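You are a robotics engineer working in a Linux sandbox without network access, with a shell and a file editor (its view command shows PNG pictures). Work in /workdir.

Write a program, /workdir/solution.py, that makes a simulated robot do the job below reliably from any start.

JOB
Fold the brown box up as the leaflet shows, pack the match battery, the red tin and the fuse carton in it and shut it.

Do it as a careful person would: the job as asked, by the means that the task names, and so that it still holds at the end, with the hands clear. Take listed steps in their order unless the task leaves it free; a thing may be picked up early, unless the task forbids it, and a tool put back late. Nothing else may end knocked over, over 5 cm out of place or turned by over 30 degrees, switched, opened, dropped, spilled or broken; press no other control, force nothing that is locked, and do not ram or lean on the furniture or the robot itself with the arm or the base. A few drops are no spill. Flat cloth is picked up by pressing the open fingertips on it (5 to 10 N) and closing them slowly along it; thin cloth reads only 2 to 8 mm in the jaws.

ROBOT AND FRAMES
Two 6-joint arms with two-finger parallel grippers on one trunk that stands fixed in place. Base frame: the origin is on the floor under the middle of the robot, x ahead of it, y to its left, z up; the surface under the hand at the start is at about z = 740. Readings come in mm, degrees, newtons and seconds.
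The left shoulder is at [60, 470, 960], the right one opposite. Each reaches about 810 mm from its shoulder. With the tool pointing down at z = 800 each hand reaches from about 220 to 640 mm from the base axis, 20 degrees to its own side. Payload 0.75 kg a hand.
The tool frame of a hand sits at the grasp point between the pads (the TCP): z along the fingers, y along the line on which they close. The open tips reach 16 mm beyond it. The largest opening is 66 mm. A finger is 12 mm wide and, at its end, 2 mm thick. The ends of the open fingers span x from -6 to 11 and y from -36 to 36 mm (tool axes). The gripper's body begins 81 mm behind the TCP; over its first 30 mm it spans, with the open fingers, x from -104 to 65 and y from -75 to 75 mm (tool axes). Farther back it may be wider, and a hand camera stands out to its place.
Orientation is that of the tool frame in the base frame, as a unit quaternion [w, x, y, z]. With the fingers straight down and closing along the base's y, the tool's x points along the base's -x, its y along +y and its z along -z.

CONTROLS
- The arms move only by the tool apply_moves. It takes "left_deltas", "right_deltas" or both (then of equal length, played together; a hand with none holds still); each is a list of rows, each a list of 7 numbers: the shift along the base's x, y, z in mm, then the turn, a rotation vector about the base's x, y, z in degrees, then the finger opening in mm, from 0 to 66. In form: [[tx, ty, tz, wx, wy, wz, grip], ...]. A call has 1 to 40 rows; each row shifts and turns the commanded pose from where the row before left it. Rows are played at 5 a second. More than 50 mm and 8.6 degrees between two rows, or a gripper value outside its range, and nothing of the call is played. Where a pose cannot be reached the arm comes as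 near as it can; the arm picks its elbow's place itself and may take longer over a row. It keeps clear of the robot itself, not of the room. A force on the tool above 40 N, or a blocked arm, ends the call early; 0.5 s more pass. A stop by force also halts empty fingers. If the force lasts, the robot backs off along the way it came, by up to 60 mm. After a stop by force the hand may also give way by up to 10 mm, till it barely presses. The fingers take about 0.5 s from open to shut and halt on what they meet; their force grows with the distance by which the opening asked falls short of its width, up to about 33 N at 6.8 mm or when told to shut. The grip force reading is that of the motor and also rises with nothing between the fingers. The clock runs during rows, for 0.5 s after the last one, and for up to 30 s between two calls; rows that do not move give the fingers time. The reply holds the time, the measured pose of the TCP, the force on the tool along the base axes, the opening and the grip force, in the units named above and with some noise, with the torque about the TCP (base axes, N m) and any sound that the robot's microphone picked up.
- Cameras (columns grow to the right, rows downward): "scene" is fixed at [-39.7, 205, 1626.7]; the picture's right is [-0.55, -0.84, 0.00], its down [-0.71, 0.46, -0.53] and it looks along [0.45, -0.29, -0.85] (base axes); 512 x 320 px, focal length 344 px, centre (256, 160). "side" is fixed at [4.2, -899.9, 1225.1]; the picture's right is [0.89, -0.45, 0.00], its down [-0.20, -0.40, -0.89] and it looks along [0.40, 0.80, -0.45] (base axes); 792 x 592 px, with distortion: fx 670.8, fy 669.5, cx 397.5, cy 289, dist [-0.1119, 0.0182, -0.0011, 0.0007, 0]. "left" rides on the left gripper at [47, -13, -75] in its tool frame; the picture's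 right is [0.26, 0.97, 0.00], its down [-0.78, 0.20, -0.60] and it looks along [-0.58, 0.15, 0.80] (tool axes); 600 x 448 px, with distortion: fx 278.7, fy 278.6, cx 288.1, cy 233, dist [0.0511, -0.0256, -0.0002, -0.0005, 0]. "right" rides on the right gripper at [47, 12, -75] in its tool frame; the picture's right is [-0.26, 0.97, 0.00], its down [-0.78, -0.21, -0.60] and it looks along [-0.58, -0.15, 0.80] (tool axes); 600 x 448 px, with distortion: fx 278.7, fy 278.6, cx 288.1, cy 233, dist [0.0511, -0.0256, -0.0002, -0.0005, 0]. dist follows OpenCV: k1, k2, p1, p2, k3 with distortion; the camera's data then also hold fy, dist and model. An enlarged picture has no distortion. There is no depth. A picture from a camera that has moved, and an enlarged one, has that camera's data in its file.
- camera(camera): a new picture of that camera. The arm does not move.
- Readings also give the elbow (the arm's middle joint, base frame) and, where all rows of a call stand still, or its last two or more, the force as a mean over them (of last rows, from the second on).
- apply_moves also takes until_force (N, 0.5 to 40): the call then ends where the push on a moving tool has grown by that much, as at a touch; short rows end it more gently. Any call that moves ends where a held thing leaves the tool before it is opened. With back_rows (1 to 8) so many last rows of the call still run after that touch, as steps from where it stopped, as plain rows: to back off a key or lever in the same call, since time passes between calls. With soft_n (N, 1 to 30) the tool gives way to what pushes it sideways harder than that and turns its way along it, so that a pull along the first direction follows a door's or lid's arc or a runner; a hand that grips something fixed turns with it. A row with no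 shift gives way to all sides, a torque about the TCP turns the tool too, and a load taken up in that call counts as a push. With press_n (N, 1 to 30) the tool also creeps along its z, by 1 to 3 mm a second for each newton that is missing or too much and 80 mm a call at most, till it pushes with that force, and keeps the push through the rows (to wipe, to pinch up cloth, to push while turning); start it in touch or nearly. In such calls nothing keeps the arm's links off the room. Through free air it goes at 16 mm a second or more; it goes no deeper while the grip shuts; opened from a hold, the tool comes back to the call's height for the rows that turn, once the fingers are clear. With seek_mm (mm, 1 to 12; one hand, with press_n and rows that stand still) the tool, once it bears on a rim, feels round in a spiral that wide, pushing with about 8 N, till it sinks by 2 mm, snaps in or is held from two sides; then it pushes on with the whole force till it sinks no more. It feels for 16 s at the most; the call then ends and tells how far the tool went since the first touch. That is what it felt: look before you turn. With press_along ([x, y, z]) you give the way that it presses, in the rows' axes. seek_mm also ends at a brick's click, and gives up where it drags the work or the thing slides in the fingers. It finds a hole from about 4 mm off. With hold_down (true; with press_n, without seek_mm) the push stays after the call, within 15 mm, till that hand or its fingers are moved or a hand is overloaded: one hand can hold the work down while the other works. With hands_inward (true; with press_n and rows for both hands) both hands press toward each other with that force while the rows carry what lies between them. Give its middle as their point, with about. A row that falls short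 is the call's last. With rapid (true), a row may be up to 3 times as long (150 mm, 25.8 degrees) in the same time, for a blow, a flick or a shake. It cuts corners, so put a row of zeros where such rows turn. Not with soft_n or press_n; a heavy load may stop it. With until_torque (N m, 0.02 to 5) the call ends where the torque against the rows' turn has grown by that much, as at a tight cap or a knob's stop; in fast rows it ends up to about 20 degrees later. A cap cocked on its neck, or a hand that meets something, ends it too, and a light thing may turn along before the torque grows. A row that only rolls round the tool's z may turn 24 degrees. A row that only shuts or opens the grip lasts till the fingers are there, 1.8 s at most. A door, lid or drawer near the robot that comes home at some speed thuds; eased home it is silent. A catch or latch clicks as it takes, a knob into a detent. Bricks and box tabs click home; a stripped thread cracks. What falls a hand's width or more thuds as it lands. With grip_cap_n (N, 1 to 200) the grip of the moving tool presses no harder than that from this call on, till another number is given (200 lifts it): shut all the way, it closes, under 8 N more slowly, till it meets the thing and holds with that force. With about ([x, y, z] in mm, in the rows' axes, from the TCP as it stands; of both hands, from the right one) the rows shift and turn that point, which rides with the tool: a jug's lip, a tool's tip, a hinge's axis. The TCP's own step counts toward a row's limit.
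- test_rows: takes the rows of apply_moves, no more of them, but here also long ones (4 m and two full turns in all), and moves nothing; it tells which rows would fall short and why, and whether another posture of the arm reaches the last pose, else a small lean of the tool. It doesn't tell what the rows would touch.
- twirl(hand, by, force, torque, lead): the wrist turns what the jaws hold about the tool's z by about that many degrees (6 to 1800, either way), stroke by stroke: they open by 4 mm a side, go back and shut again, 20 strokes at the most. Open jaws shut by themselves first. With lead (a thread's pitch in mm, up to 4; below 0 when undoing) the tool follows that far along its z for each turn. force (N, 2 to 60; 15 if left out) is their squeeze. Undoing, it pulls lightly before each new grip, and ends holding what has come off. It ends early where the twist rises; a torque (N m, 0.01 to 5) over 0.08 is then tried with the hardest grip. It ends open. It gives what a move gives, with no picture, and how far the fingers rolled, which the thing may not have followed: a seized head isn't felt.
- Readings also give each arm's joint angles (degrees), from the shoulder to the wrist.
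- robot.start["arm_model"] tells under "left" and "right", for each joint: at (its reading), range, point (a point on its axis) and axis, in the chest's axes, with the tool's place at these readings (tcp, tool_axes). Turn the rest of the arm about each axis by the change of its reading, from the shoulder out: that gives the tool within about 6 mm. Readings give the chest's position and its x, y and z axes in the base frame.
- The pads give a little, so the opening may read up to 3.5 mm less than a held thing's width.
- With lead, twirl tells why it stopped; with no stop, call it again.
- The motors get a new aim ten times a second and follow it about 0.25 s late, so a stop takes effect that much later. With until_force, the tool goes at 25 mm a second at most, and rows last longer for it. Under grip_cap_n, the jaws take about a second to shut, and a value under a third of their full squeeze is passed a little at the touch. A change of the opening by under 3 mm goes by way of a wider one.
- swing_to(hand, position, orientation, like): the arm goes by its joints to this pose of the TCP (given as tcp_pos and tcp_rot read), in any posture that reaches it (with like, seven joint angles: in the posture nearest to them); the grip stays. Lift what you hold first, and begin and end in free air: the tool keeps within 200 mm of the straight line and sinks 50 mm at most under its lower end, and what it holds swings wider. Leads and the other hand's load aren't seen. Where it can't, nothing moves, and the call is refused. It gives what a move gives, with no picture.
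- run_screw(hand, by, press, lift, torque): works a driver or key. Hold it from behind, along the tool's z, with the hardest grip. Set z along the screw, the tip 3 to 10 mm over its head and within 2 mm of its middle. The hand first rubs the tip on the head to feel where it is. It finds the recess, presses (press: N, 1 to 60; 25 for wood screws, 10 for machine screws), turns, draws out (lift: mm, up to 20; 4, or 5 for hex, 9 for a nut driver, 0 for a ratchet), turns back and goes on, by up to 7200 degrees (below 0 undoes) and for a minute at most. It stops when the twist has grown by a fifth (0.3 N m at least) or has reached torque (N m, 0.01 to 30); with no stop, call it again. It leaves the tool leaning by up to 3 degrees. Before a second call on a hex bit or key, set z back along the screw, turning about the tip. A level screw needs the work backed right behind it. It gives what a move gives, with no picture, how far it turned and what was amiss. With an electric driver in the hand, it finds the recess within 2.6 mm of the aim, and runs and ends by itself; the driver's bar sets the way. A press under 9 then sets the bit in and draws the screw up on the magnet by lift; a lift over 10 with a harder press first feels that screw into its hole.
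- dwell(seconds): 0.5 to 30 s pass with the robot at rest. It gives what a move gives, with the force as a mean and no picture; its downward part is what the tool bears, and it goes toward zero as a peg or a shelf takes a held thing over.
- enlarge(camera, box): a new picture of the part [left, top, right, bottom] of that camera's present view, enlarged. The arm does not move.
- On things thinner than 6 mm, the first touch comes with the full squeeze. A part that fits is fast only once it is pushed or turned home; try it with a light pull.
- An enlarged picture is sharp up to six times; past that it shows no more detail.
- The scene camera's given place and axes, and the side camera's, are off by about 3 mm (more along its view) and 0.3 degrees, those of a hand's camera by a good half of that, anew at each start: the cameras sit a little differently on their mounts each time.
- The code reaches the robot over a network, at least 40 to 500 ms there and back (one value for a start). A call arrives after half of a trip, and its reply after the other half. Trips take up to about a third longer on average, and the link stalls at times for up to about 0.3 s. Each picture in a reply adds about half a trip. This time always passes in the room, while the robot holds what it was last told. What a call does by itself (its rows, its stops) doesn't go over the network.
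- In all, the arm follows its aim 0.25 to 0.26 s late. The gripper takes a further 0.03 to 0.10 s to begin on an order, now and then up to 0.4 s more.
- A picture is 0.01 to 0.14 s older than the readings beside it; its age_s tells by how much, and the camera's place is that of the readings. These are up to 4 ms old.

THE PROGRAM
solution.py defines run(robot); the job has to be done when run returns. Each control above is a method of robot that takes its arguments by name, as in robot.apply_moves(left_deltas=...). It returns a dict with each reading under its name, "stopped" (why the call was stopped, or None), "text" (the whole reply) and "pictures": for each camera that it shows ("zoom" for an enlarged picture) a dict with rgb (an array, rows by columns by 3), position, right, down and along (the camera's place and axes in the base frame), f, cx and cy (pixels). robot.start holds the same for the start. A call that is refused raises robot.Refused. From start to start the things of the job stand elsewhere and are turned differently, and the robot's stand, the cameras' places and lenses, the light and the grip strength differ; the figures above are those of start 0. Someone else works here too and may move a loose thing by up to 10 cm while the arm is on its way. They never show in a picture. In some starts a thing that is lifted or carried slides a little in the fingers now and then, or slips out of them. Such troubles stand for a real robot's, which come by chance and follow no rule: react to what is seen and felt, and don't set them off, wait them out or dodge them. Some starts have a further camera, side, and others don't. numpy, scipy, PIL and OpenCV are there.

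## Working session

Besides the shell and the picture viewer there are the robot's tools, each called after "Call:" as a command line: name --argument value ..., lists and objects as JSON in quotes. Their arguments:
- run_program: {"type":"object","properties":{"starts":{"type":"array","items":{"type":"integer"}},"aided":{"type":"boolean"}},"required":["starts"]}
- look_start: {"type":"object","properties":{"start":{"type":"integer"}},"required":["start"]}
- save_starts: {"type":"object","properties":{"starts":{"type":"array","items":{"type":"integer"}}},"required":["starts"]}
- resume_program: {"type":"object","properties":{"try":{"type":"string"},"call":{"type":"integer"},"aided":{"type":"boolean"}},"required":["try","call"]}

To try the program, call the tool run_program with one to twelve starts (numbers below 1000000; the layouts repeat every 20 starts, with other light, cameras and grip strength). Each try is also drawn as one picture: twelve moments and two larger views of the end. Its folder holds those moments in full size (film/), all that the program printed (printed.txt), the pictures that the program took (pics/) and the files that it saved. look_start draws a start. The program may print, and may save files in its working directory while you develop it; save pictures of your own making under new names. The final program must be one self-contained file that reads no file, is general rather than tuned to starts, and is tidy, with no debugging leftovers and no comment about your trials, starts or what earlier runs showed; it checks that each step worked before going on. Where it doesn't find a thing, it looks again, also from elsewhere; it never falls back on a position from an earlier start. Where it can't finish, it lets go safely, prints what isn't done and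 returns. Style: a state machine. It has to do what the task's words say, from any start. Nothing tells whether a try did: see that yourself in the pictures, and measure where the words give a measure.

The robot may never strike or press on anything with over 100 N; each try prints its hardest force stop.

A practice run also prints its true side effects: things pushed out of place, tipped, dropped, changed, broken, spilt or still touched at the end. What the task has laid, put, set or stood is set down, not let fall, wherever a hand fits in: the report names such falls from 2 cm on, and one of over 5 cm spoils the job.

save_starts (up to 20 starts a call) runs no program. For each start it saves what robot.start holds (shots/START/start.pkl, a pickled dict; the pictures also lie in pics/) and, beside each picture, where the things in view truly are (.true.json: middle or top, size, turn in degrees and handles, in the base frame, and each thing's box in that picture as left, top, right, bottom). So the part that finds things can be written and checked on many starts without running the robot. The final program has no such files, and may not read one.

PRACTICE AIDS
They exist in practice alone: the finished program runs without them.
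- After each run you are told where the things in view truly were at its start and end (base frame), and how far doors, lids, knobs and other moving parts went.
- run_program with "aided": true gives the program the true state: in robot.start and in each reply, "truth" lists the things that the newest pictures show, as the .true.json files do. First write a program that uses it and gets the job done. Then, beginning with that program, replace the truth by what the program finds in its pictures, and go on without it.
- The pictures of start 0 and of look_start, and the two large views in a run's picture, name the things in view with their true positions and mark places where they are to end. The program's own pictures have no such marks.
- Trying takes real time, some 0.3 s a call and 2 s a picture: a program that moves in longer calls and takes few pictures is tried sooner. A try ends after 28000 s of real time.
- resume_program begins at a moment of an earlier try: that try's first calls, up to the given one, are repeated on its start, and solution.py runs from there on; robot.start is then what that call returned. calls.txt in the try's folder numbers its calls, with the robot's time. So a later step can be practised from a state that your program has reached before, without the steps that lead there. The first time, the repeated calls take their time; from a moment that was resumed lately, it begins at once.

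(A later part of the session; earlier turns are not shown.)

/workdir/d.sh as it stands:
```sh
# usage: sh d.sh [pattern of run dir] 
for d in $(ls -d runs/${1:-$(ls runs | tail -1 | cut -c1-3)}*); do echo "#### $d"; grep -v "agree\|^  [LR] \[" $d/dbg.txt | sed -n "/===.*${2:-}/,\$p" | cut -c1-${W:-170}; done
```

```bash
cd /workdir && cat src/g_job.py
```

```text
# ---------------------------------------------------------------- the job

class State(Enum):
    FIND = "find the blank"
    MAKE_ROOM = "make room for folding"
    FAR_SIDE = "raise the far side wall"
    NEAR_SIDE = "raise the near side wall"
    EARS = "turn the four ears in"
    CREASE_INNER = "crease the inner wall"
    FRONT = "roll the front wall over and lock it"
    FAR_WING = "raise the far wing"
    NEAR_WING = "raise the near wing"
    FLAP = "raise the flap"
    PACK = "pack the battery, the tin and the carton"
    SHUT = "shut the lid"
    DONE = "done"


MOST_TRIES = {State.MAKE_ROOM: 12, State.PACK: 16}
USUAL_TRIES = 6

# Where the box must stand (x, y, yaw) for the hands to reach what they work on.
FAR_STATION, NEAR_STATION, EAR_STATION = (335, -200, 0), (408, -230, 0), (375, -230, 0)
FRONT_STATION, LID_STATION = (368, 0, -5), (370, 40, 8)
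WORK_ZONE = (560, 215)       # the box and the hands need the table short of this x and y
PARKING = [vec(x, 268, TABLE) for x in range(270, 531, 10)]
RESTING = {"left": vec(290, 340, TABLE + 190), "right": vec(290, -480, TABLE + 190)}
EARS = ("near back ear", "far back ear", "far front ear", "near front ear")

# To learn a hand's errors: where on the blank it looks, from which side, how far off and how high,
# and how the picture is turned.
LEARNING_VIEWS = [(-70, 0, 40, 380, 0), (60, 70, 140, 300, 55), (-200, 70, 120, 240, 80),
                  (-70, 0, 240, 280, -80), (-200, -70, 140, 300, -50), (100, -70, 120, 230, -20),
                  (-70, 180, 60, 330, 30)]


class Job:
    """Each state is the method of its name, and returns the state that comes next."""

    def __init__(self, robot):
        self.link = Link(robot)
        self.left, self.right = self.link.left, self.link.right
        self.sight = Sight(self.link)
        self.box = Box(vec(370, -130, TABLE), 0)
        self.seen_by = []         # the hands that have seen the box since it was last touched
        self.loose = []           # the panels that were worked on since then
        self.locked = False
        self.items = [Item("match battery", (96, 34, 19), "plain", (0, -38)),
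                      Item("red tin", (50, 50, 22), "red", (-42, 22)),
                      Item("fuse carton", (62, 42, 21), "yellow", (38, 22))]

    def run(self, state=State.FIND):
        tries, reason = Counter(), ""
        while state is not State.DONE and tries[state] < MOST_TRIES.get(state, USUAL_TRIES):
            tries[state] += 1
            if checkpoint(self, state): return  #D
            try:
                state = getattr(self, state.name.lower())()
            except (Trouble, self.link.robot.Refused) as trouble:
                say("TROUBLE", trouble)  #D
                reason = f" ({trouble})"
                self.seen_by = []
                with suppress(Trouble):
                    self.let_go()
        with suppress(Trouble):
            self.let_go()
            self.rest(self.left)
            self.rest(self.right)
        if state is State.DONE:
            print("The box is folded, packed and shut.")
        else:
            left = list(State)[list(State).index(state):-1]
            print(f"Not done{reason}: " + "; ".join(step.value for step in left))

    # ------------------------------------------------------------ what the states share

    def let_go(self):
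        for hand in (self.left, self.right):
            if hand.at()[2] < self.link.clear_height - 30 or hand.squeeze > 4:
                hand.let_go(min(OPEN, hand.gap + 22))
                hand.rise(self.link.clear_height)

    def rest(self, hand):
        spot = RESTING[hand.name]
        if norm(hand.at() - spot) > 60:
            hand.travel(spot, hand.easiest(spot, upright(-X)), OPEN)

    def other(self, hand):
        return self.left if hand is self.right else self.right

    def touched(self, *panels, **angles):
        """The box has been handled: it may have shifted, and these panels have moved."""
        self.box = self.box.bent(**angles)
        self.seen_by, self.loose = [], list(dict.fromkeys([*self.loose, *panels, *angles]))

    def survey(self, hand, name, attempt):
        """Two pictures of the box, from either side of a panel's crease."""
        box, panel = self.box, PANELS[name]
        middle, pivot = box.at(0, -70), box.at(*panel.pivot)
        out = about_z(40 * attempt) @ box.way(*panel.outward)
        eyes = [(middle - 80 * out + 370 * Z, middle), (pivot + 50 * out + 340 * Z, (middle + pivot) / 2)]
        self.rest(self.other(hand))
        return [self.sight.view_from(hand, eye, target, box.way(0, 1)) for eye, target in eyes]

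    def look(self, hands, name):
        """Find out how the box stands now, unless these hands have seen that."""
        if all(hand in self.seen_by for hand in hands):
            return
        for attempt in range(3):
            views = [view for hand in hands for view in self.survey(hand, name, attempt)]
            if attempt:
                _, self.box = search(self.box, views + self.sight.fixed_views(), 300, range(-90, 91, 6), 8)
            _, box = search(self.box, views, 130, range(-24, 25, 3), 4)
            box = self.sight.fit(box, views, self.loose)
            keep(self, views, box)  #D
            if box:
                self.box, self.seen_by, self.loose = box, list(hands), []
                self.link.clear_height = np.concatenate(box.corners())[:, 2].max(initial=TABLE + 55) + 30
                return
        raise Trouble("the box is not to be seen")

    def confirmer(self, hand, thing):
        return lambda: self.sight.confirm(hand, thing)

    def slide(self, there):
        """Move the box by a side wall that stands, or else by pressing on it."""
        hand, box = self.right, self.box
        self.rest(self.left)
        for name in self.walls:
            for along in (0, 40, -40):
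                crease = Crease(hand, box, name, along)
                goal = crease.hauled(box, there, 18, 15 if name == "far side" else 0)
                if all(point[0] > 250 and hand.reaches(point + up * Z, turn, 6) for up in (0, 60)
                       for point, turn in ((crease.line, crease.straight), (goal.point, goal.turn))):
                    held = crease.pinch(box.angle[name], 18, self.confirmer(hand, box))
                    self.touched(name)
                    if held:
                        self.box = there
                        hand.move(goal, step=16, swing=3)
                        note('hauled', hand)  #D
                        hand.settle(goal.point, goal.turn, within=4)
                        note('hauled', hand)  #D
                    crease.leave()
                    return
        for v in (-30, 30, -110, -200):
            spot, shift = box.at(0, v, CARD), there.centre - box.centre
            turn = hand.easiest(spot, upright(box.way(1, 0)))
            if hand.reaches(spot, turn, 6) and hand.reaches(spot + shift, turn, 6):
                press_on(hand, spot, turn, 30, 16, self.confirmer(hand, box))
                self.box = box.moved(there.centre, box.yaw)
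                self.touched()
                drag(hand, shift, 16)
                return
        raise Trouble("the box lies out of reach")

    @property
    def walls(self):
        """The side walls that stand."""
        return [name for name in ("near side", "far side") if self.box.angle[name] > 55]

    def bring(self, station, name, hands):
        """Have the box stand at a station, seen by these hands. The flat blank keeps its turn."""
        self.look(self.seen_by or hands, name)
        for slack in (1, 1.5, 2):
            x, y, yaw = station
            there = (self.box.moved((x, y), yaw) if self.walls
                     else self.box.moved((x, np.clip(self.box.centre[1], y - 100, y)), self.box.yaw))
            if norm(self.box.centre - there.centre) < 10 * slack and abs(self.box.yaw - there.yaw) < 5 * slack:
                self.look(hands, name)
                return
            self.look([self.right], name)
            self.slide(there)
            self.look(hands, name)
        raise Trouble("the box does not slide")

    def stand(self, name, station, enough, hold=None, squash=None, along=0):
        """Fold a panel up until it keeps at least the angle `enough`. Tells whether it does."""
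        self.look(self.seen_by or [self.right], name)
        if self.box.angle[name] < enough:
            self.bring(station, name, [self.right])
            rest, crease = self.box.angle[name], Crease(self.right, self.box, name, along)
            crease.land(rest, self.confirmer(self.right, self.box))
            self.touched(name)
            if (rest >= LYING or crease.break_in()) and crease.stand_up(rest < LYING):
                self.touched(**{name: enough + 6})
                if hold:
                    crease.overbend(47, hold)
                if squash:
                    crease.squash(squash)
            crease.leave()
            self.look([self.right], name)
        return self.box.angle[name] >= enough

    def scan_items(self, items, attempt):
        """Look for items over the whole table."""
        self.rest(self.right)
        across = about_z(25 * attempt) @ Y
        views = [self.sight.view_from(self.left, vec(x, y, TABLE + 370), vec(x + 50, y - 30, TABLE), across)
                 for x, y in ((270, 200 - 100 * attempt), (460, 200 - 100 * attempt))]
        views += self.sight.fixed_views()
        for item in items:
            item.centre = vec(430, 130, TABLE)
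            score, found = search(item, views, 330, [0] if item.round else range(0, 180, 15), 4)
            item.centre, item.yaw = found.centre, found.yaw
            say("scan", item.name, "%.2f" % score, item.centre, item.yaw)  #D

    def spot(self, item, view, radius):
        """Tells whether a view shows an item within a radius of where it was, and notes its place."""
        _, found = search(item, [view], radius, [0] if item.round else range(0, 180, 10), 3)
        found.centre[2] = TABLE + CARD * self.inside(found, 0)
        score, found = search(found, [view], 12, [0] if item.round else range(-8, 9, 2), 1)
        item_note(self, found, score, view)  #D
        if score > .5:
            item.centre, item.yaw = found.centre, wrap(found.yaw, 180)
        return score > .5

    def locate(self, item):
        for attempt in range(4):
            if attempt or item.centre is None:
                self.scan_items([item], max(0, attempt - 1))
            self.rest(self.right)
            eye = item.centre + vec(-30, 0, 260)
            if self.spot(item, self.sight.view_from(self.left, eye, item.centre, Y), 130):
                return
        raise Trouble(f"the {item.name} is not to be seen")

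    def inside(self, item, margin):
        """Whether an item lies on the box's floor, by a margin clear of its walls."""
        return bool(np.all(abs(self.box.local(item.footprint)[:, :2]) < vec(101.5, 83) - margin))

    def others(self, item):
        return [other for other in self.items if other is not item and other.centre is not None]

    def move_item(self, item, turn, spot, yaw, lift):
        if not pick_up(self.left, item, turn, self.confirmer(self.left, item)):
            raise Trouble(f"the {item.name} was missed")
        if carry(self.left, item, turn, spot, yaw, lift):
            item.centre, item.yaw = spot, yaw
        else:
            item.centre = vec(*self.left.at()[:2], TABLE)
            self.locate(item)

    def park(self, item):
        """Put an item aside, well within reach; one that lies too far to be gripped is drawn nearer."""
        hand, others = self.left, self.others(item)
        turn = grasp(hand, item, others, (0, 8, 16))
        if turn is not None:
            spot = max(PARKING, key=lambda spot: min(clearance(spot, others), 220) - norm(spot - item.centre) / 20)
            self.move_item(item, turn, spot, 0, 34)
            return
        top, home = item.centre + item.size[2] * Z, unit((hand.shoulder - item.centre) * [1, 1, 0])
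        turn = hand.leaned_to_reach([top, top + 30 * Z], upright(home))
        shift = home * max(30, norm((hand.shoulder - item.centre)[:2]) - 550)
        press_on(hand, top + 4 * Z, turn, 16, 12, self.confirmer(hand, item))
        item.centre = item.centre + shift
        drag(hand, shift, 12)

    # ------------------------------------------------------------ the states

    def find(self):
        """Find the blank, and learn each hand's errors from several pictures of it."""
        self.sight.forget()
        views = self.sight.fixed_views() + [self.sight.picture(hand) for hand in (self.left, self.right)]
        _, box = search(Box(vec(370, -130, TABLE), 0), views, 320, range(-180, 180, 4), 7)
        views = []
        for hand in (self.left, self.right):
            self.rest(self.other(hand))
            for v, side, distance, height, spin in LEARNING_VIEWS:
                target = box.at(0, v)
                back = about_z(side) @ unit((hand.shoulder - target) * [1, 1, 0])
                views.append(self.sight.view_from(hand, target + distance * back + height * Z, target,
                                                  about_z(spin) @ box.way(0, 1)))
        found = self.sight.fit(box, views, reaches=(50, 40, 30, 20, 12, 8, 5, 5))
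        keep(self, views, found, box)  #D
        if not found:
            raise Trouble("the blank is not to be seen")
        self.box, self.seen_by = found, [self.left, self.right]
        return State.MAKE_ROOM

    def make_room(self):
        if any(item.centre is None for item in self.items):
            self.bring(FAR_STATION, "far side", [self.right])
            self.scan_items(self.items, 0)
        for item in sorted(self.items, key=lambda item: norm(item.centre - self.left.shoulder)):
            if np.any(np.all(item.footprint[:, :2] < WORK_ZONE, 1)):
                self.locate(item)
                self.park(item)
                return State.MAKE_ROOM
        return State.FAR_SIDE

    def far_side(self):
        done = self.stand("far side", FAR_STATION, 74, hold=.5, squash=163)
        return State.NEAR_SIDE if done else State.FAR_SIDE

    def near_side(self):
        done = self.stand("near side", NEAR_STATION, 74, hold=.5, squash=163)
        return State.EARS if done else State.NEAR_SIDE

    def ears(self):
        self.bring(EAR_STATION, "front", [self.right, self.left])
        ears = [name for name in EARS if self.box.angle[name] < 70]
        if not ears:
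            return State.CREASE_INNER
        self.sight.confirm(self.left, self.box)
        pin(self.left, self.box.at(0, 184, CARD), self.box.way(0, -1), 42, OPEN)
        self.touched()
        for name in ears:
            self.box.angle[name] = twist_ear(self.right, self.box, name)
        self.left.let_go()
        done = all(self.box.angle[name] >= 70 for name in EARS)
        return State.CREASE_INNER if done else State.EARS

    def crease_inner(self):
        done = self.stand("inner", EAR_STATION, 33)
        return State.FRONT if done else State.CREASE_INNER

    def front(self):
        self.bring(FRONT_STATION, "front", [self.left, self.right])
        roll = Roll(self.link, self.box)
        self.sight.confirm(self.right, self.box)
        pin(self.right, self.box.at(0, -35, CARD), self.box.way(0, 1), 30, 18)
        self.touched(front=50, top=30, inner=75)
        roll.push_up()
        rolled = roll.roll_over()
        self.right.let_go()
        self.right.rise(TABLE + 90)
        if rolled and roll.lock():
            self.box, self.loose = self.box.bent(front=90, top=80, inner=100), ["front"]
        self.left.let_go(20, 2)
        self.left.let_go(40, 0)
        self.left.rise(TABLE + 110)
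        self.look([self.right], "front")
        return State.FAR_WING if self.box.angle["front"] > 78 else State.FRONT

    def far_wing(self):
        done = self.stand("far wing", FRONT_STATION, 80, hold=.5, squash=163)
        return State.NEAR_WING if done else State.FAR_WING

    def near_wing(self):
        done = self.stand("near wing", LID_STATION, 80, hold=.5, squash=163)
        return State.FLAP if done else State.NEAR_WING

    def flap(self):
        done = self.stand("flap", LID_STATION, 58, hold=.5)
        return State.PACK if done else State.FLAP

    def pack(self):
        self.bring(LID_STATION, "base", [self.left])
        for item in self.items:
            if not self.inside(item, 6):
                self.locate(item)
                turn = grasp(self.left, item, self.others(item), (0, 8))
                if turn is None:
                    self.park(item)
                elif not self.inside(item, 6):
                    self.move_item(item, turn, self.box.at(*item.berth, CARD), self.box.yaw, 64)
                return State.PACK
        view = self.sight.view_from(self.left, self.box.at(-20, 20, 300), self.box.centre, self.box.way(1, 0))
        for item in self.items:
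            if not self.spot(item, view, 90):
                self.locate(item)
        self.touched()
        return State.SHUT if all(self.inside(item, 6) for item in self.items) else State.PACK

    def shut(self):
        self.look([self.left, self.right], "flap")
        lid = Lid(self.link, self.box)
        if not lid.hold_box():
            raise Trouble("the side wall was missed")
        self.touched("back", "lid")
        lid.lift()
        lid.raise_from_behind()
        lid.push_back_wall()
        lid.fold_over()
        lid.release_box()
        lid.tuck()
        lid.withdraw()
        self.touched(back=88, lid=91, flap=88)
        self.look([self.left], "base")
        return State.DONE


def run(robot):
    Job(robot).run()
```

```bash
cd /workdir && ls runs | tail -12; ls src_lid_ok src_prevision; W=220 sh d.sh 072
```

```text
064_start15
065_start15
066_start13
066_start9
067_start13
067_start9
068_start13
068_start9
069_start9
070_start9
071_start9
072_start9
src_lid_ok:
a_geom.py
b_blank.py
c_arm.py
e_fold.py
f_pack.py
t1.py
t2.py
t3.py
t4.py
t5.py
t6.py
t7.py
t8.py
z_dev.py

src_prevision:
a_geom.py
b_blank.py
c_arm.py
d_sight.py
e_fold.py
f_pack.py
t1.py
t2.py
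t3.py
t4.py
t5.py
t6.py
t7.py
t8.py
z_dev.py
#### runs/072_start9
===== 0 483.5 FRONT
4 491.0   pinched in [-3.6 16.7] out [ 0.2 16.7] phi 0 F [3. 4. 2.] g 1.8 33.1 inner:42 nfe:83 ffe:84 ns:89 fs:80 nbe:83 fbe:84 | 378 -238 0
5 494.8 R hauled [-93.6   1.   19.8] F [ -2. -11.   6.] g 1.8 33.4  | 379 4 -5
6 495.6 R hauled [-99.    2.   19.7] F [ 5. 10. -0.] g 1.8 32.9  | 374 6 -5
8 498.3   left in [-18.2  77.5] out [28.1 76.8] phi -1 F [-0. -1. -4.] g 44.4 0.1 ns:83 | 374 8 -5
19 528.3 LOOK 1 fs:81 ns:83 ffe:87 nfe:86 fbe:85 nbe:87 inner:44 | 371.7 2.4 -5.1   TRUE inner:41 nfe:83 ffe:84 ns:83 fs:80 nbe:83 fbe:84 | 374 8 -5
26 546.7 R pressed [ -2.1 -38.2   5.8] F [ 2.  4. 10.] g 18.0 0.0  | 374 7 -5
28 550.0 L behind [ 45.1 189.1  24.2] F [-1. -0. -4.] g 0.1 26.1  | 374 7 -5
30 554.4 L up [ 46.2 146.5  51.8] F [ 0.  3. -5.] g 0.1 25.7 inner:68 top:8 front:12 | 374 7 -5
     plan [18.  9. 67.] [ 45.  140.4  55.8]
31 556.3 L up [ 46.3 111.5  71.6] F [-6.  6.  2.] g 27.0 0.1 inner:79 top:10 front:36 | 374 7 -5
     plan [39.  9. 75.] [ 45.  112.5  69.2]
32 558.1 L up [45.9 85.  75.6] F [-1.  3. -0.] g 53.9 0.1 inner:83 front:53 | 374 7 -5
     plan [60.  9. 77.] [45.  85.8 73.3]
33 559.3 L behind the front [44.  85.3 75.3] F [3. 2. 4.] g 56.1 0.1 inner:88 front:48 | 374 7 -5
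34 560.5 L roll [44.9 71.5 75.9] F [2. 3. 4.] g 45.2 1.9 inner:76 nfe:86 top:6 front:71 | 375 5 -5
     plan ((70, 7, 78), 38, 2, 4) [45.  73.9 72.6] 45
35 562.3 L roll [35.  55.  68.1] F [2. 3. 1.] g 47.6 2.4 nfe:89 ffe:89 front:88 ns:81 | 375 5 -5
     plan ((82, 5, 70), 38, 2, 6) [45.  61.8 74.2] 47
36 564.0 L roll [35.  45.9 63. ] F [-1.  8. -0.] g 49.2 4.2 nfe:113 ffe:106 front:93 | 375 5 -5
     plan ((93, 5, 66), 38, 2, 8) [45.  49.1 70.5] 48
   >> 37 stopped in row 3 (left hand): the held thing left the tool; the commanded pose is now the measured one
38 566.8 L roll [38.5 42.1 58.4] F [-4.  5.  5.] g 46.1 5.1 inner:88 nfe:90 ffe:91 front:90 | 376 1 -6
     plan ((92, 8, 84), 33, 6, 7) [45.  47.9 58.3] 46
   >> 39 stopped in row 3 (left hand): the held thing left the tool; the commanded pose is now the measured one
40 569.3 L roll [38.9 39.3 54.8] F [-5.  5.  6.] g 42.1 0.9 inner:94 top:9 | 376 -5 -6
     plan ((92, 10, 100), 28, 10, 6) [45.  49.7 47.3] 41
41 570.5 L roll [39.1 41.6 51.2] F [-6.  1. 11.] g 36.7 6.6 inner:101 | 376 -5 -6
     plan ((91, 10, 114), 25, 12, 4) [45.  54.3 40.1] 36
42 572.4 L roll [40.7 46.6 48.4] F [-6.  3. 18.] g 29.0 6.1 inner:107 top:11 fs:82 | 376 -6 -6
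     plan ((91, 12, 128), 23, 12, 2) [45.  60.5 32.5] 28
43 573.6 L roll [41.  49.5 45.7] F [-7.  1. 17.] g 25.3 28.8 inner:112 top:14 ns:83 | 377 -6 -6
     plan ((91, 20, 135), 21, 10, 0) [45.  67.3 27. ] 21
44 574.8 L roll [41.1 51.6 43.1] F [-9.  2. 16.] g 22.7 27.9 inner:115 top:19 fs:84 | 377 -6 -6
     plan ((91, 40, 128), 20, 8, 0) [45.  72.8 23. ] 15
45 576.1 L roll [41.1 54.  40.5] F [-9.  1. 16.] g 20.3 27.5 inner:117 top:26 ns:85 | 377 -6 -6
     plan ((91, 70, 110), 18, 6, 0) [45.  78.2 19.1] 9
46 577.4 L rolled [44.1 65.7 39.9] F [-9.  4. 12.] g 17.8 25.2 inner:120 top:28 fs:86 | 378 -5 -7
56 596.1 LOOK 2 fs:81 ns:83 ffe:86 nfe:85 fbe:85 nbe:86 front:49 top:21 inner:70 | 378.8 -12.5 -7.8   TRUE inner:72 nfe:84 top:18 ffe:84 front:51 ns:83 fs:80 nbe:83 fbe:84 | 381 -7 -7
===== 56 596.1 FRONT
```

```bash
cd /workdir && grep -n "class Roll" -A90 src_prevision/*.py | cut -d- -f3- | cut -c1-170 | head -150
```

```text
(no output)
```

```bash
cd /workdir && grep -n "class \|^def " src_lid_ok/e_fold.py; sed -n '/class Roll/,$p' src_lid_ok/e_fold.py | head -120; cat src_lid_ok/t5.py src_lid_ok/t6.py; ls dev my | head -80
```

```text
7:class Crease:
185:def twist_ear(hand, box, name, most=164):
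216:def slide_blank(hand, box, spot, shift):
235:def carry_box(hand, box, centre, yaw):
246:def pinch_wall(hand, box, name, along=0.0, height=10):
258:def pin(hand, spot, toward, lean, gap):
267:def roll_front(hand, box, along=45):
def run(robot):
    link=setup(robot,15); L,R=link.left,link.right; L.grip=0
    look=lambda: link.robot.camera(camera='scene')
    look(); b=true_box()
    L.push(Goal(grip=0,rows=5),grip_cap_n=8); note('light',L)
    R.push(Goal(b.at(-84,81,57)))
    for f in(36,46,56,66):
        R.bear(Goal(R.at(),force=-25*Z,rows=2)); R.push(Goal(force=-f*Z),Goal(force=-f*Z,rows=2)); note('press %d'%f,R)
    R.bear(Goal(R.at()+10*Z,rows=2)); R.rise(850); note('off',L)
    L.bear(Goal(L.at()+2*Z,grip=20,rows=2),grip_cap_n=200); note('open',L)
    L.bear(Goal(L.at(),grip=50,rows=2)); note('open',L)
def run(robot):
    link=setup(robot,15); L,R=link.left,link.right
    look=lambda: link.robot.camera(camera='scene')
    look(); b=true_box()
    R.travel(vec(350,-330,860),upright(Y))
    c=pinch_wall(L,b,'front',height=24); carry_box(L,b,(385,-10),3); c.leave(); L.travel(vec(300,250,900),upright(-Y))
    look(); c=raise_panel(R,'near wing'); c.overbend(47,.5); c.squash(163); c.leave()
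    look(); c=raise_panel(R,'flap'); c.overbend(47,.5); c.leave()
    R.travel(vec(250,-400,900),upright(Y))
    zoom(link,true_box().at(0,-150,30),w=150); note('end')
dev:
arm0.py
arm1.py
core0.py
e1.py
e10.py
e11.py
e12.py
e13.py
e14.py
e15.py
e16.py
e2.py
e3.py
e4.py
e5.py
e6.py
e7.py
e8.py
e9.py
exp.py
exp1.py
model0.py
prim.py

my:
a.png
b1.py
b2.py
b3.py
base.py
cal.py
cal2.py
cal_004_start15.pkl
cal_004_start18.pkl
ed.py
f1.py
g1.py
geo.py
kq.py
kq2.py
lay.py
leaf.png
outl.py
rect.png
rect.py
scenes_a.png
scenes_b.png
slot.py
stat.py
stiff.py
stiff2.py
stiff3.py
t.py
things.py
top.py
v1.py
v2.py
```

```bash
cd /workdir && ls runs/072_start9 runs/072_start9/film; cat runs/072_start9/printed.txt | tail -30
```

```text
runs/072_start9:
calls.txt
cp0256.pkl
cp0312.pkl
dbg.txt
film
film.png
look01.pkl
look02.pkl
pics
printed.txt
solution.py
start.pkl
trace.pkl

runs/072_start9/film:
00_483s.png
01_483s.png
02_510s.png
03_510s.png
04_510s.png
05_538s.png
06_538s.png
07_567s.png
08_567s.png
09_567s.png
10_596s.png
11_596s.png
```

```bash
cd /workdir && sed -n '267,$p' src_lid_ok/e_fold.py; cat src_lid_ok/t4.py; grep -l "click" runs/*/dbg.txt | head -20
```

```text
def roll_front(hand, box, along=45):
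    """Push the front wall up by its inner wall, roll that over the ears and pinch it home."""
    out = box.way(0, 1)
    straight = hand.easiest(box.at(0, 86, 20), upright(box.way(1, 0)))
    side = np.sign(straight[:, 1] @ out)

    def bent(front, top, inner):
        state = box.moved(box.centre, box.yaw)
        state.angle.update(front=front, top=top, inner=inner)
        return state

    def pushing(angles, lean, gap, press=0):
        return Goal(bent(*angles).on("inner", along, 186, 0), leaning(straight, -out, lean), gap,
                    -press * Z, tool=TIP - side * gap / 2 * Y)

    def astride(angles, height, press):
        span = bent(*angles).on("front", along, 86.5 + height, 0) - bent(*angles).on("inner", along, 186, 0)
        return pushing(angles, atan2(-span[2], span @ out), norm(span), press)

    first = pushing((0, 0, box.angle["inner"]), 42, 0)
    first.point = first.point + 22 * out
    hand.travel(first.point, first.turn, 0, first.tool)
    hand.settle(first.point, first.turn, first.tool, within=3)
    note("behind", hand, first.tool)  #D
    hand.move(pushing((0, 0, 52), 42, 0), pushing((15, 5, 62), 42, 0),
              *[pushing((15 + 5 * k, 9, 70 + 1.4 * k), 42 - 2.2 * k, 4.8 * k) for k in range(1, 11)],
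              step=5, swing=3)
    def show(): note("roll", hand, TIP - side * hand.gap / 2 * Y)
    show()
    for ang, h, press in (((78, 8, 82), 42, 3), ((90, 8, 82), 42, 3), ((91, 8, 100), 38, 6), ((91, 8, 115), 32, 8), ((91, 10, 128), 25, 8), ((91, 15, 135), 20, 8), ((91, 30, 130), 17, 6), ((91, 50, 120), 14, 3), ((91, 70, 110), 12, 0)):
        g = astride(ang, h, press); g.rows = 3
        hand.push(g, persist=True); say(ang, box.local(g.point), g.grip)
        show()
    hand.push(Goal(grip=0, rows=3)); show()
def run(robot):
    link=setup(robot,15); L,R=link.left,link.right
    look=lambda: link.robot.camera(camera='scene')
    look(); c=pinch_wall(R,true_box(),'near side'); carry_box(R,true_box(),(375,-225),0); c.leave()
    look(); b=true_box(); R.travel(vec(330,-350,850),upright(Y))
    pin(L,b.at(0,184,3),b.way(0,-1),42,OPEN)
    for n in('near back ear','far back ear','far front ear','near front ear'):
        twist_ear(R,b,n)
    L.bear(Goal(L.at()+4*Z,rows=2)); L.rise(830); L.travel(vec(300,250,900),upright(-Y))
    look(); c=pinch_wall(R,true_box(),'near side'); carry_box(R,true_box(),(340,-30),8); c.leave()
    R.travel(vec(330,-300,900),upright(Y))
    zoom(link,true_box().at(0,0,30),w=140); note('end')
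runs/058_start15/dbg.txt
```

View /workdir/runs/072_start9/film.png

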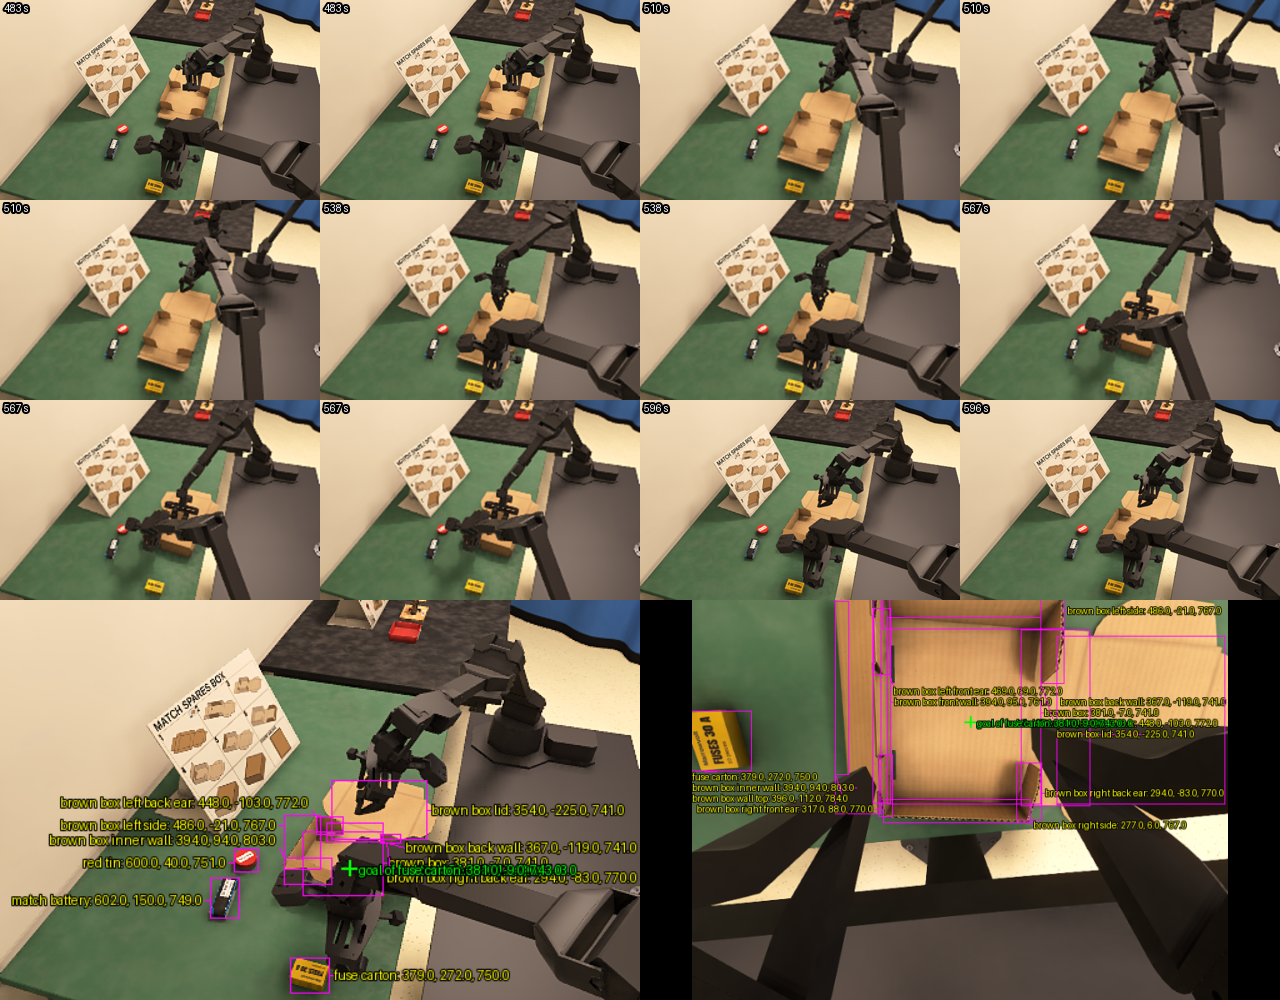

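```bash
cd /workdir && for r in 055 056 057 058; do echo "### $r"; ls -d runs/${r}*; cat runs/${r}_start15/dbg.txt | cut -c1-200 | tail -32; done; cat src_lid_ok/t3.py
```

```text
### 055
runs/055_start15
2 400.0 light 13.2 [44.7 89.6  6.3] F [-7.8 15.7  3.4] g 13.9 7.4 front:90 inner:107 top:73 ns:88 fs:88 nbe:83 fbe:82 | 351 -60 5
   >> stopped in row 4 (left hand): the held thing left the tool; the commanded pose is now the measured one
3 401.3 back 5.7 [44.4 86.4  5.2] F [-4.8  9.6 -0.1] g 9.3 8.2 front:90 inner:106 top:75 ns:89 fs:89 nbe:83 fbe:82 | 351 -59 5
4 402.6 hard 6.0 [44.6 86.4  5.1] F [  5.4 -11.3   4.6] g 8.7 32.9 front:90 inner:106 top:74 ns:89 fs:89 nbe:83 fbe:82 | 351 -59 5
5 403.6 roll -1.6 [46.2 85.1  5. ] F [ 4.1 -9.9 11.5] g 8.2 32.9 front:90 inner:106 top:74 ns:89 fs:89 nbe:83 fbe:82 back:-2 | 351 -58 6 tilt 3
6 404.6 roll 1.2 [46.  85.8  4.8] F [-5.   5.   9.3] g 8.2 33.1 front:90 inner:106 top:74 ns:89 fs:89 nbe:83 fbe:82 | 349 -55 5
7 405.6 roll 4.0 [45.6 86.   4.8] F [-4.5  7.5 11. ] g 8.3 33.0 front:90 inner:106 top:74 ns:89 fs:89 nbe:83 fbe:82 | 349 -55 5
8 406.7 roll 7.0 [46.1 86.1  5.3] F [-6.8 10.1 11. ] g 8.8 33.1 front:90 inner:106 top:74 ns:89 fs:89 nbe:83 fbe:82 | 349 -55 5
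9 407.7 roll 9.2 [45.5 86.8  6.9] F [-7.1 11.4 10.7] g 10.0 33.0 front:90 inner:106 top:74 ns:89 fs:89 nbe:83 fbe:82 | 351 -57 4 tilt 1
11 409.8 free 9.2 [45.5 86.8  7. ] F [-4.   7.6 10.3] g 10.0 32.9 front:90 inner:106 top:74 ns:89 fs:89 nbe:83 fbe:82 | 351 -57 4 tilt 1
12 411.0 light 9.8 [44.7 87.6  6.7] F [-5.  9.  3.] g 11.4 6.5 front:90 inner:107 top:74 ns:88 fs:88 nbe:83 fbe:82 | 350 -60 5 tilt 1
13 412.7 back -5.7 [45.  85.1  5. ] F [ 4.4 -5.7  5. ] g 8.6 6.2 front:90 inner:106 top:74 ns:89 fs:88 nbe:83 fbe:82 back:-2 | 350 -60 5 tilt 7
14 413.9 hard -5.8 [45.  85.   5.1] F [-0.4 -0.5  3.9] g 8.0 32.7 front:90 inner:106 top:74 ns:88 fs:88 nbe:83 fbe:82 back:-2 | 350 -60 5 tilt 7
15 415.0 roll -3.1 [44.9 84.9  4.6] F [-1.3  3.3  9. ] g 8.0 33.0 front:90 inner:106 top:74 ns:88 fs:88 nbe:83 fbe:82 back:-2 | 349 -58 5 tilt 4
16 416.0 roll 0.4 [44.8 85.   4.6] F [-3.6  7.  12. ] g 8.0 33.4 front:90 inner:106 top:74 ns:88 fs:88 nbe:83 fbe:82 | 349 -58 5 tilt 1
17 417.1 roll 3.1 [44.9 85.1  4.7] F [-4.2  7.1 11.6] g 8.2 33.0 front:90 inner:106 top:74 ns:88 fs:88 nbe:83 fbe:82 | 349 -58 5
18 418.2 roll 6.3 [44.9 85.5  5. ] F [-5.9 12.1 12.7] g 8.9 33.3 front:90 inner:106 top:74 ns:89 fs:89 nbe:83 fbe:82 | 349 -58 5
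19 419.2 roll 7.8 [44.  86.9  5.5] F [-4.9 10.7 11.2] g 9.1 33.3 front:90 inner:106 top:74 ns:89 fs:89 nbe:83 fbe:82 | 350 -60 4
20 420.4 end front:90 inner:105 top:75 ns:89 fs:89 nbe:83 fbe:82 back:-2 | 350 -63 5 tilt 1
### 056
runs/056_start15
3 395.7 free 3.5 [46.3 85.7  6. ] F [-0.1  0.9  5.3] g 9.1 7.3 front:90 inner:116 top:64 ns:88 fs:88 nbe:83 fbe:82 | 350 -59 6
['stopped', 'text', 'clock', 'chest position', 'chest axes', 'truth', 'pictures'] [-0.0, -0.1, 960.1]|chest axes: [[1.0, 0.0, 0.0001], [0.0, 1.0, 0.0], [-0.0001, 0.0, 1.0]]
4 397.1 back -2.6 [46.  85.2  5.8] F [ 3.8 -6.2  3.4] g 9.2 7.5 front:90 inner:116 top:64 ns:88 fs:88 nbe:83 fbe:82 | 351 -60 6
['stopped', 'text', 'clock', 'chest position', 'chest axes', 'truth', 'pictures'] [-0.0, -0.1, 960.1]|chest axes: [[1.0, 0.0, 0.0001], [0.0, 1.0, 0.0], [-0.0001, 0.0, 1.0]]
5 398.4 hard -2.7 [46.1 85.2  5.8] F [ 2.3 -2.7  1.4] g 8.5 32.8 front:90 inner:116 top:64 ns:88 fs:88 nbe:83 fbe:82 | 351 -60 6
['stopped', 'text', 'clock', 'chest position', 'chest axes', 'truth', 'pictures'] sition: [0.1, -0.1, 960.1]|chest axes: [[1.0, 0.0, 0.0], [0.0, 1.0, 0.0], [0.0, 0.0, 1.0]]
6 399.5 roll 0.1 [46.  85.2  5.6] F [-4.9  6.6  6.6] g 8.5 33.1 front:90 inner:115 top:64 ns:88 fs:88 nbe:83 fbe:82 | 351 -58 6
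['stopped', 'text', 'clock', 'chest position', 'chest axes', 'truth', 'pictures'] [-0.0, -0.1, 960.1]|chest axes: [[1.0, 0.0, 0.0001], [0.0, 1.0, 0.0], [-0.0001, 0.0, 1.0]]
7 400.5 roll 2.7 [45.9 85.4  5.6] F [-5.3  9.5  8.3] g 8.6 32.9 front:90 inner:115 top:65 ns:88 fs:88 nbe:83 fbe:82 | 351 -58 6
['stopped', 'text', 'clock', 'chest position', 'chest axes', 'truth', 'pictures'] [-0.0, -0.1, 960.1]|chest axes: [[1.0, 0.0, 0.0001], [0.0, 1.0, 0.0], [-0.0001, 0.0, 1.0]]
8 401.6 roll 5.7 [45.7 85.6  5.8] F [-4.9 10.1  8.9] g 8.6 33.2 front:90 inner:115 top:65 ns:88 fs:88 nbe:83 fbe:82 | 351 -58 6
['stopped', 'text', 'clock', 'chest position', 'chest axes', 'truth', 'pictures'] [-0.0, -0.1, 960.1]|chest axes: [[1.0, 0.0, 0.0001], [0.0, 1.0, 0.0], [-0.0001, 0.0, 1.0]]
9 402.6 roll 8.3 [44.3 86.7  8.2] F [-5.2 12.1  9.2] g 8.9 33.5 front:90 inner:114 top:66 ns:88 fs:88 nbe:83 fbe:82 back:1 | 353 -60 5 tilt 1
['stopped', 'text', 'clock', 'chest position', 'chest axes', 'truth', 'pictures']  0.0, 960.1]|chest axes: [[1.0, 0.0, 0.0001], [0.0, 1.0, -0.0001], [-0.0001, 0.0001, 1.0]]
10 403.6 roll 8.9 [44.6 86.3  9.7] F [-6.3 11.7  8.9] g 9.0 33.1 front:90 inner:114 top:66 ns:88 fs:88 nbe:83 fbe:82 back:1 | 353 -60 5 tilt 1
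['stopped', 'text', 'clock', 'chest position', 'chest axes', 'truth', 'pictures']  0.0, 960.1]|chest axes: [[1.0, 0.0, 0.0001], [0.0, 1.0, -0.0001], [-0.0001, 0.0001, 1.0]]
11 405.7 end front:90 inner:114 top:66 ns:88 fs:88 nbe:83 fbe:82 | 353 -67 6
   >> stopped in row 5 (left hand): the force on the tool passed its limit at 40 N (the readings are from after the stop); the commanded pose is now the measured one
13 408.5 end front:90 inner:116 top:64 ns:88 fs:88 nbe:83 fbe:82 back:-2 lid:-1 nw:1 | 362 -52 7 tilt 23
### 057
runs/057_start15
2 405.0 straight 1.4 [45.  86.3  5.4] F [  6.6 -10.6   2.4] g 8.2 33.2 front:90 inner:114 top:66 fs:88 ns:88 fbe:82 nbe:83 back:-1 | 350 -58 5 tilt 1
3 406.5 open 1.4 [46.4 96.   5.7] F [ 5.1 -6.3  1.7] g 30.3 0.1 front:90 inner:114 top:66 fs:88 ns:88 fbe:82 nbe:83 back:-1 | 352 -67 6 tilt 1
clock: 406.5
left_tcp_pos: [389.9, 25.8, 756.9]
left_tcp_rot: [0.01, -0.017, 1.0, 0.005]
left_force: [5.7, -5.7, 1.7]
left_mean force: [5.58, -6.8, 2.37]
left_torque: [0.18, -0.1, -0.03]
left_finger_gap: 30.3
left_gripper_force: 0.1
left_joint angles: [53.9, 55.2, 0.0, 59.7, -1.4, 65.0, 56.3]
left_elbow: [226.1, 242.3, 1085.0]
right_tcp_pos: [261.8, 7.4, 862.4]
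right_tcp_rot: [-0.124, 0.69, 0.704, 0.112]
right_force: [0.6, 1.8, -2.7]
right_mean force: [1.19, 1.8, -2.83]
right_torque: [0.04, -0.03, -0.02]
right_finger_gap: 9.7
right_gripper_force: 0.0
right_joint angles: [63.5, 28.8, 0.0, 89.7, 13.4, 45.5, 144.2]
right_elbow: [149.3, -293.1, 1193.7]
left joints allow a turn about the tool's z of: [230.0, -110.0]
chest position: [0.1, -0.1, 960.1]
chest axes: [[1.0, 0.0, 0.0], [0.0, 1.0, 0.0], [0.0, 0.0, 1.0]]
4 407.9 open 1.5 [ 45.9 105.9   6. ] F [ 2.4 -3.4  2.3] g 50.1 0.0 front:90 inner:114 top:66 fs:88 ns:88 fbe:82 nbe:83 back:-1 | 354 -76 6 tilt 1
5 408.9 up 2.6 [ 46.1 105.9  11.2] F [ 5.5 -9.9 -4.8] g 50.4 0.1 front:90 inner:114 top:66 fs:88 ns:88 fbe:82 nbe:83 back:-2 | 347 -67 6 tilt 1
6 410.2 up 2.8 [ 45.6 106.4  59.9] F [ 0.5  0.  -8.4] g 50.4 0.3 front:90 inner:114 top:66 fs:88 ns:88 fbe:82 nbe:83 back:-2 | 348 -66 6 tilt 1
### 058
runs/058_start15
2 379.7 light [45.8 86.  27.7] F [0.4 0.9 4.4] g 8.7 8.6 inner:120 top:60 front:90 nfe:90 ns:88 fs:88 nbe:83 fbe:82 | 351 -57 5
5 382.8 press 36 [-82.   83.7  58.2] F [-0.9  0.7 20.9] g 9.6 0.0 inner:118 top:61 front:90 nfe:90 ns:88 fs:88 nbe:83 fbe:82 | 351 -57 5
7 385.0 press 46 [-82.1  81.9  57.3] F [ 2.5  7.4 35.3] g 9.6 0.0 inner:110 top:71 front:90 nfe:90 ns:88 fs:88 nbe:83 fbe:82 | 351 -56 5
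   >> right hand out of reach, approached as far as the arm can: row 1 (row 1: the arm would meet the robot's body; short by 17.0 mm and 2.0 degrees) | heard: click, click | stopped in row 2 (right ha
9 387.2 press 56 [-82.   81.4  56.1] F [-0.6 -0.9  3.4] g 9.6 0.0 inner:99 top:81 front:90 nfe:90 ns:89 fs:89 nbe:83 fbe:82 | 351 -56 5
   >> right hand out of reach, approached as far as the arm can: row 2 (row 2: the arm would meet the robot's body; short by 7.0 mm and 1.0 degrees) | stopped in row 3 (right hand): the force on the t
11 389.5 press 66 [-82.   82.1  56. ] F [-1.4  0.2  1.7] g 9.5 0.0 inner:97 top:84 front:90 nfe:90 ns:89 fs:89 nbe:83 fbe:82 | 351 -57 5
13 391.5 off [45.5 85.9 26.9] F [-1.1 -0.   0.1] g 9.0 9.4 inner:97 top:84 front:90 nfe:90 ns:89 fs:89 nbe:83 fbe:82 | 351 -57 5
14 392.6 open [41.9 83.6 27.1] F [-0.2 -0.2 -0.1] g 20.2 0.0 inner:98 top:82 front:90 nfe:90 ns:89 fs:89 nbe:83 fbe:82 | 351 -57 5
15 393.8 open [41.3 83.6 26.7] F [ 4.  -5.8 -0.7] g 49.9 0.0 inner:98 top:82 front:90 nfe:90 ns:89 fs:89 nbe:83 fbe:82 | 351 -57 5
def run(robot):
    link=setup(robot,15); L,R=link.left,link.right
    look=lambda: link.robot.camera(camera='scene')
    look(); c=Crease(R,true_box(),'near side'); R.grip=0; c.squash(165); c.leave()
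    look(); c=pinch_wall(R,true_box(),'far side',-20); c.squash(160); c.leave()
    look(); c=pinch_wall(R,true_box(),'near side'); carry_box(R,true_box(),(400,-155),0); c.leave()
    zoom(link,true_box().at(0,0,30),w=140)
```

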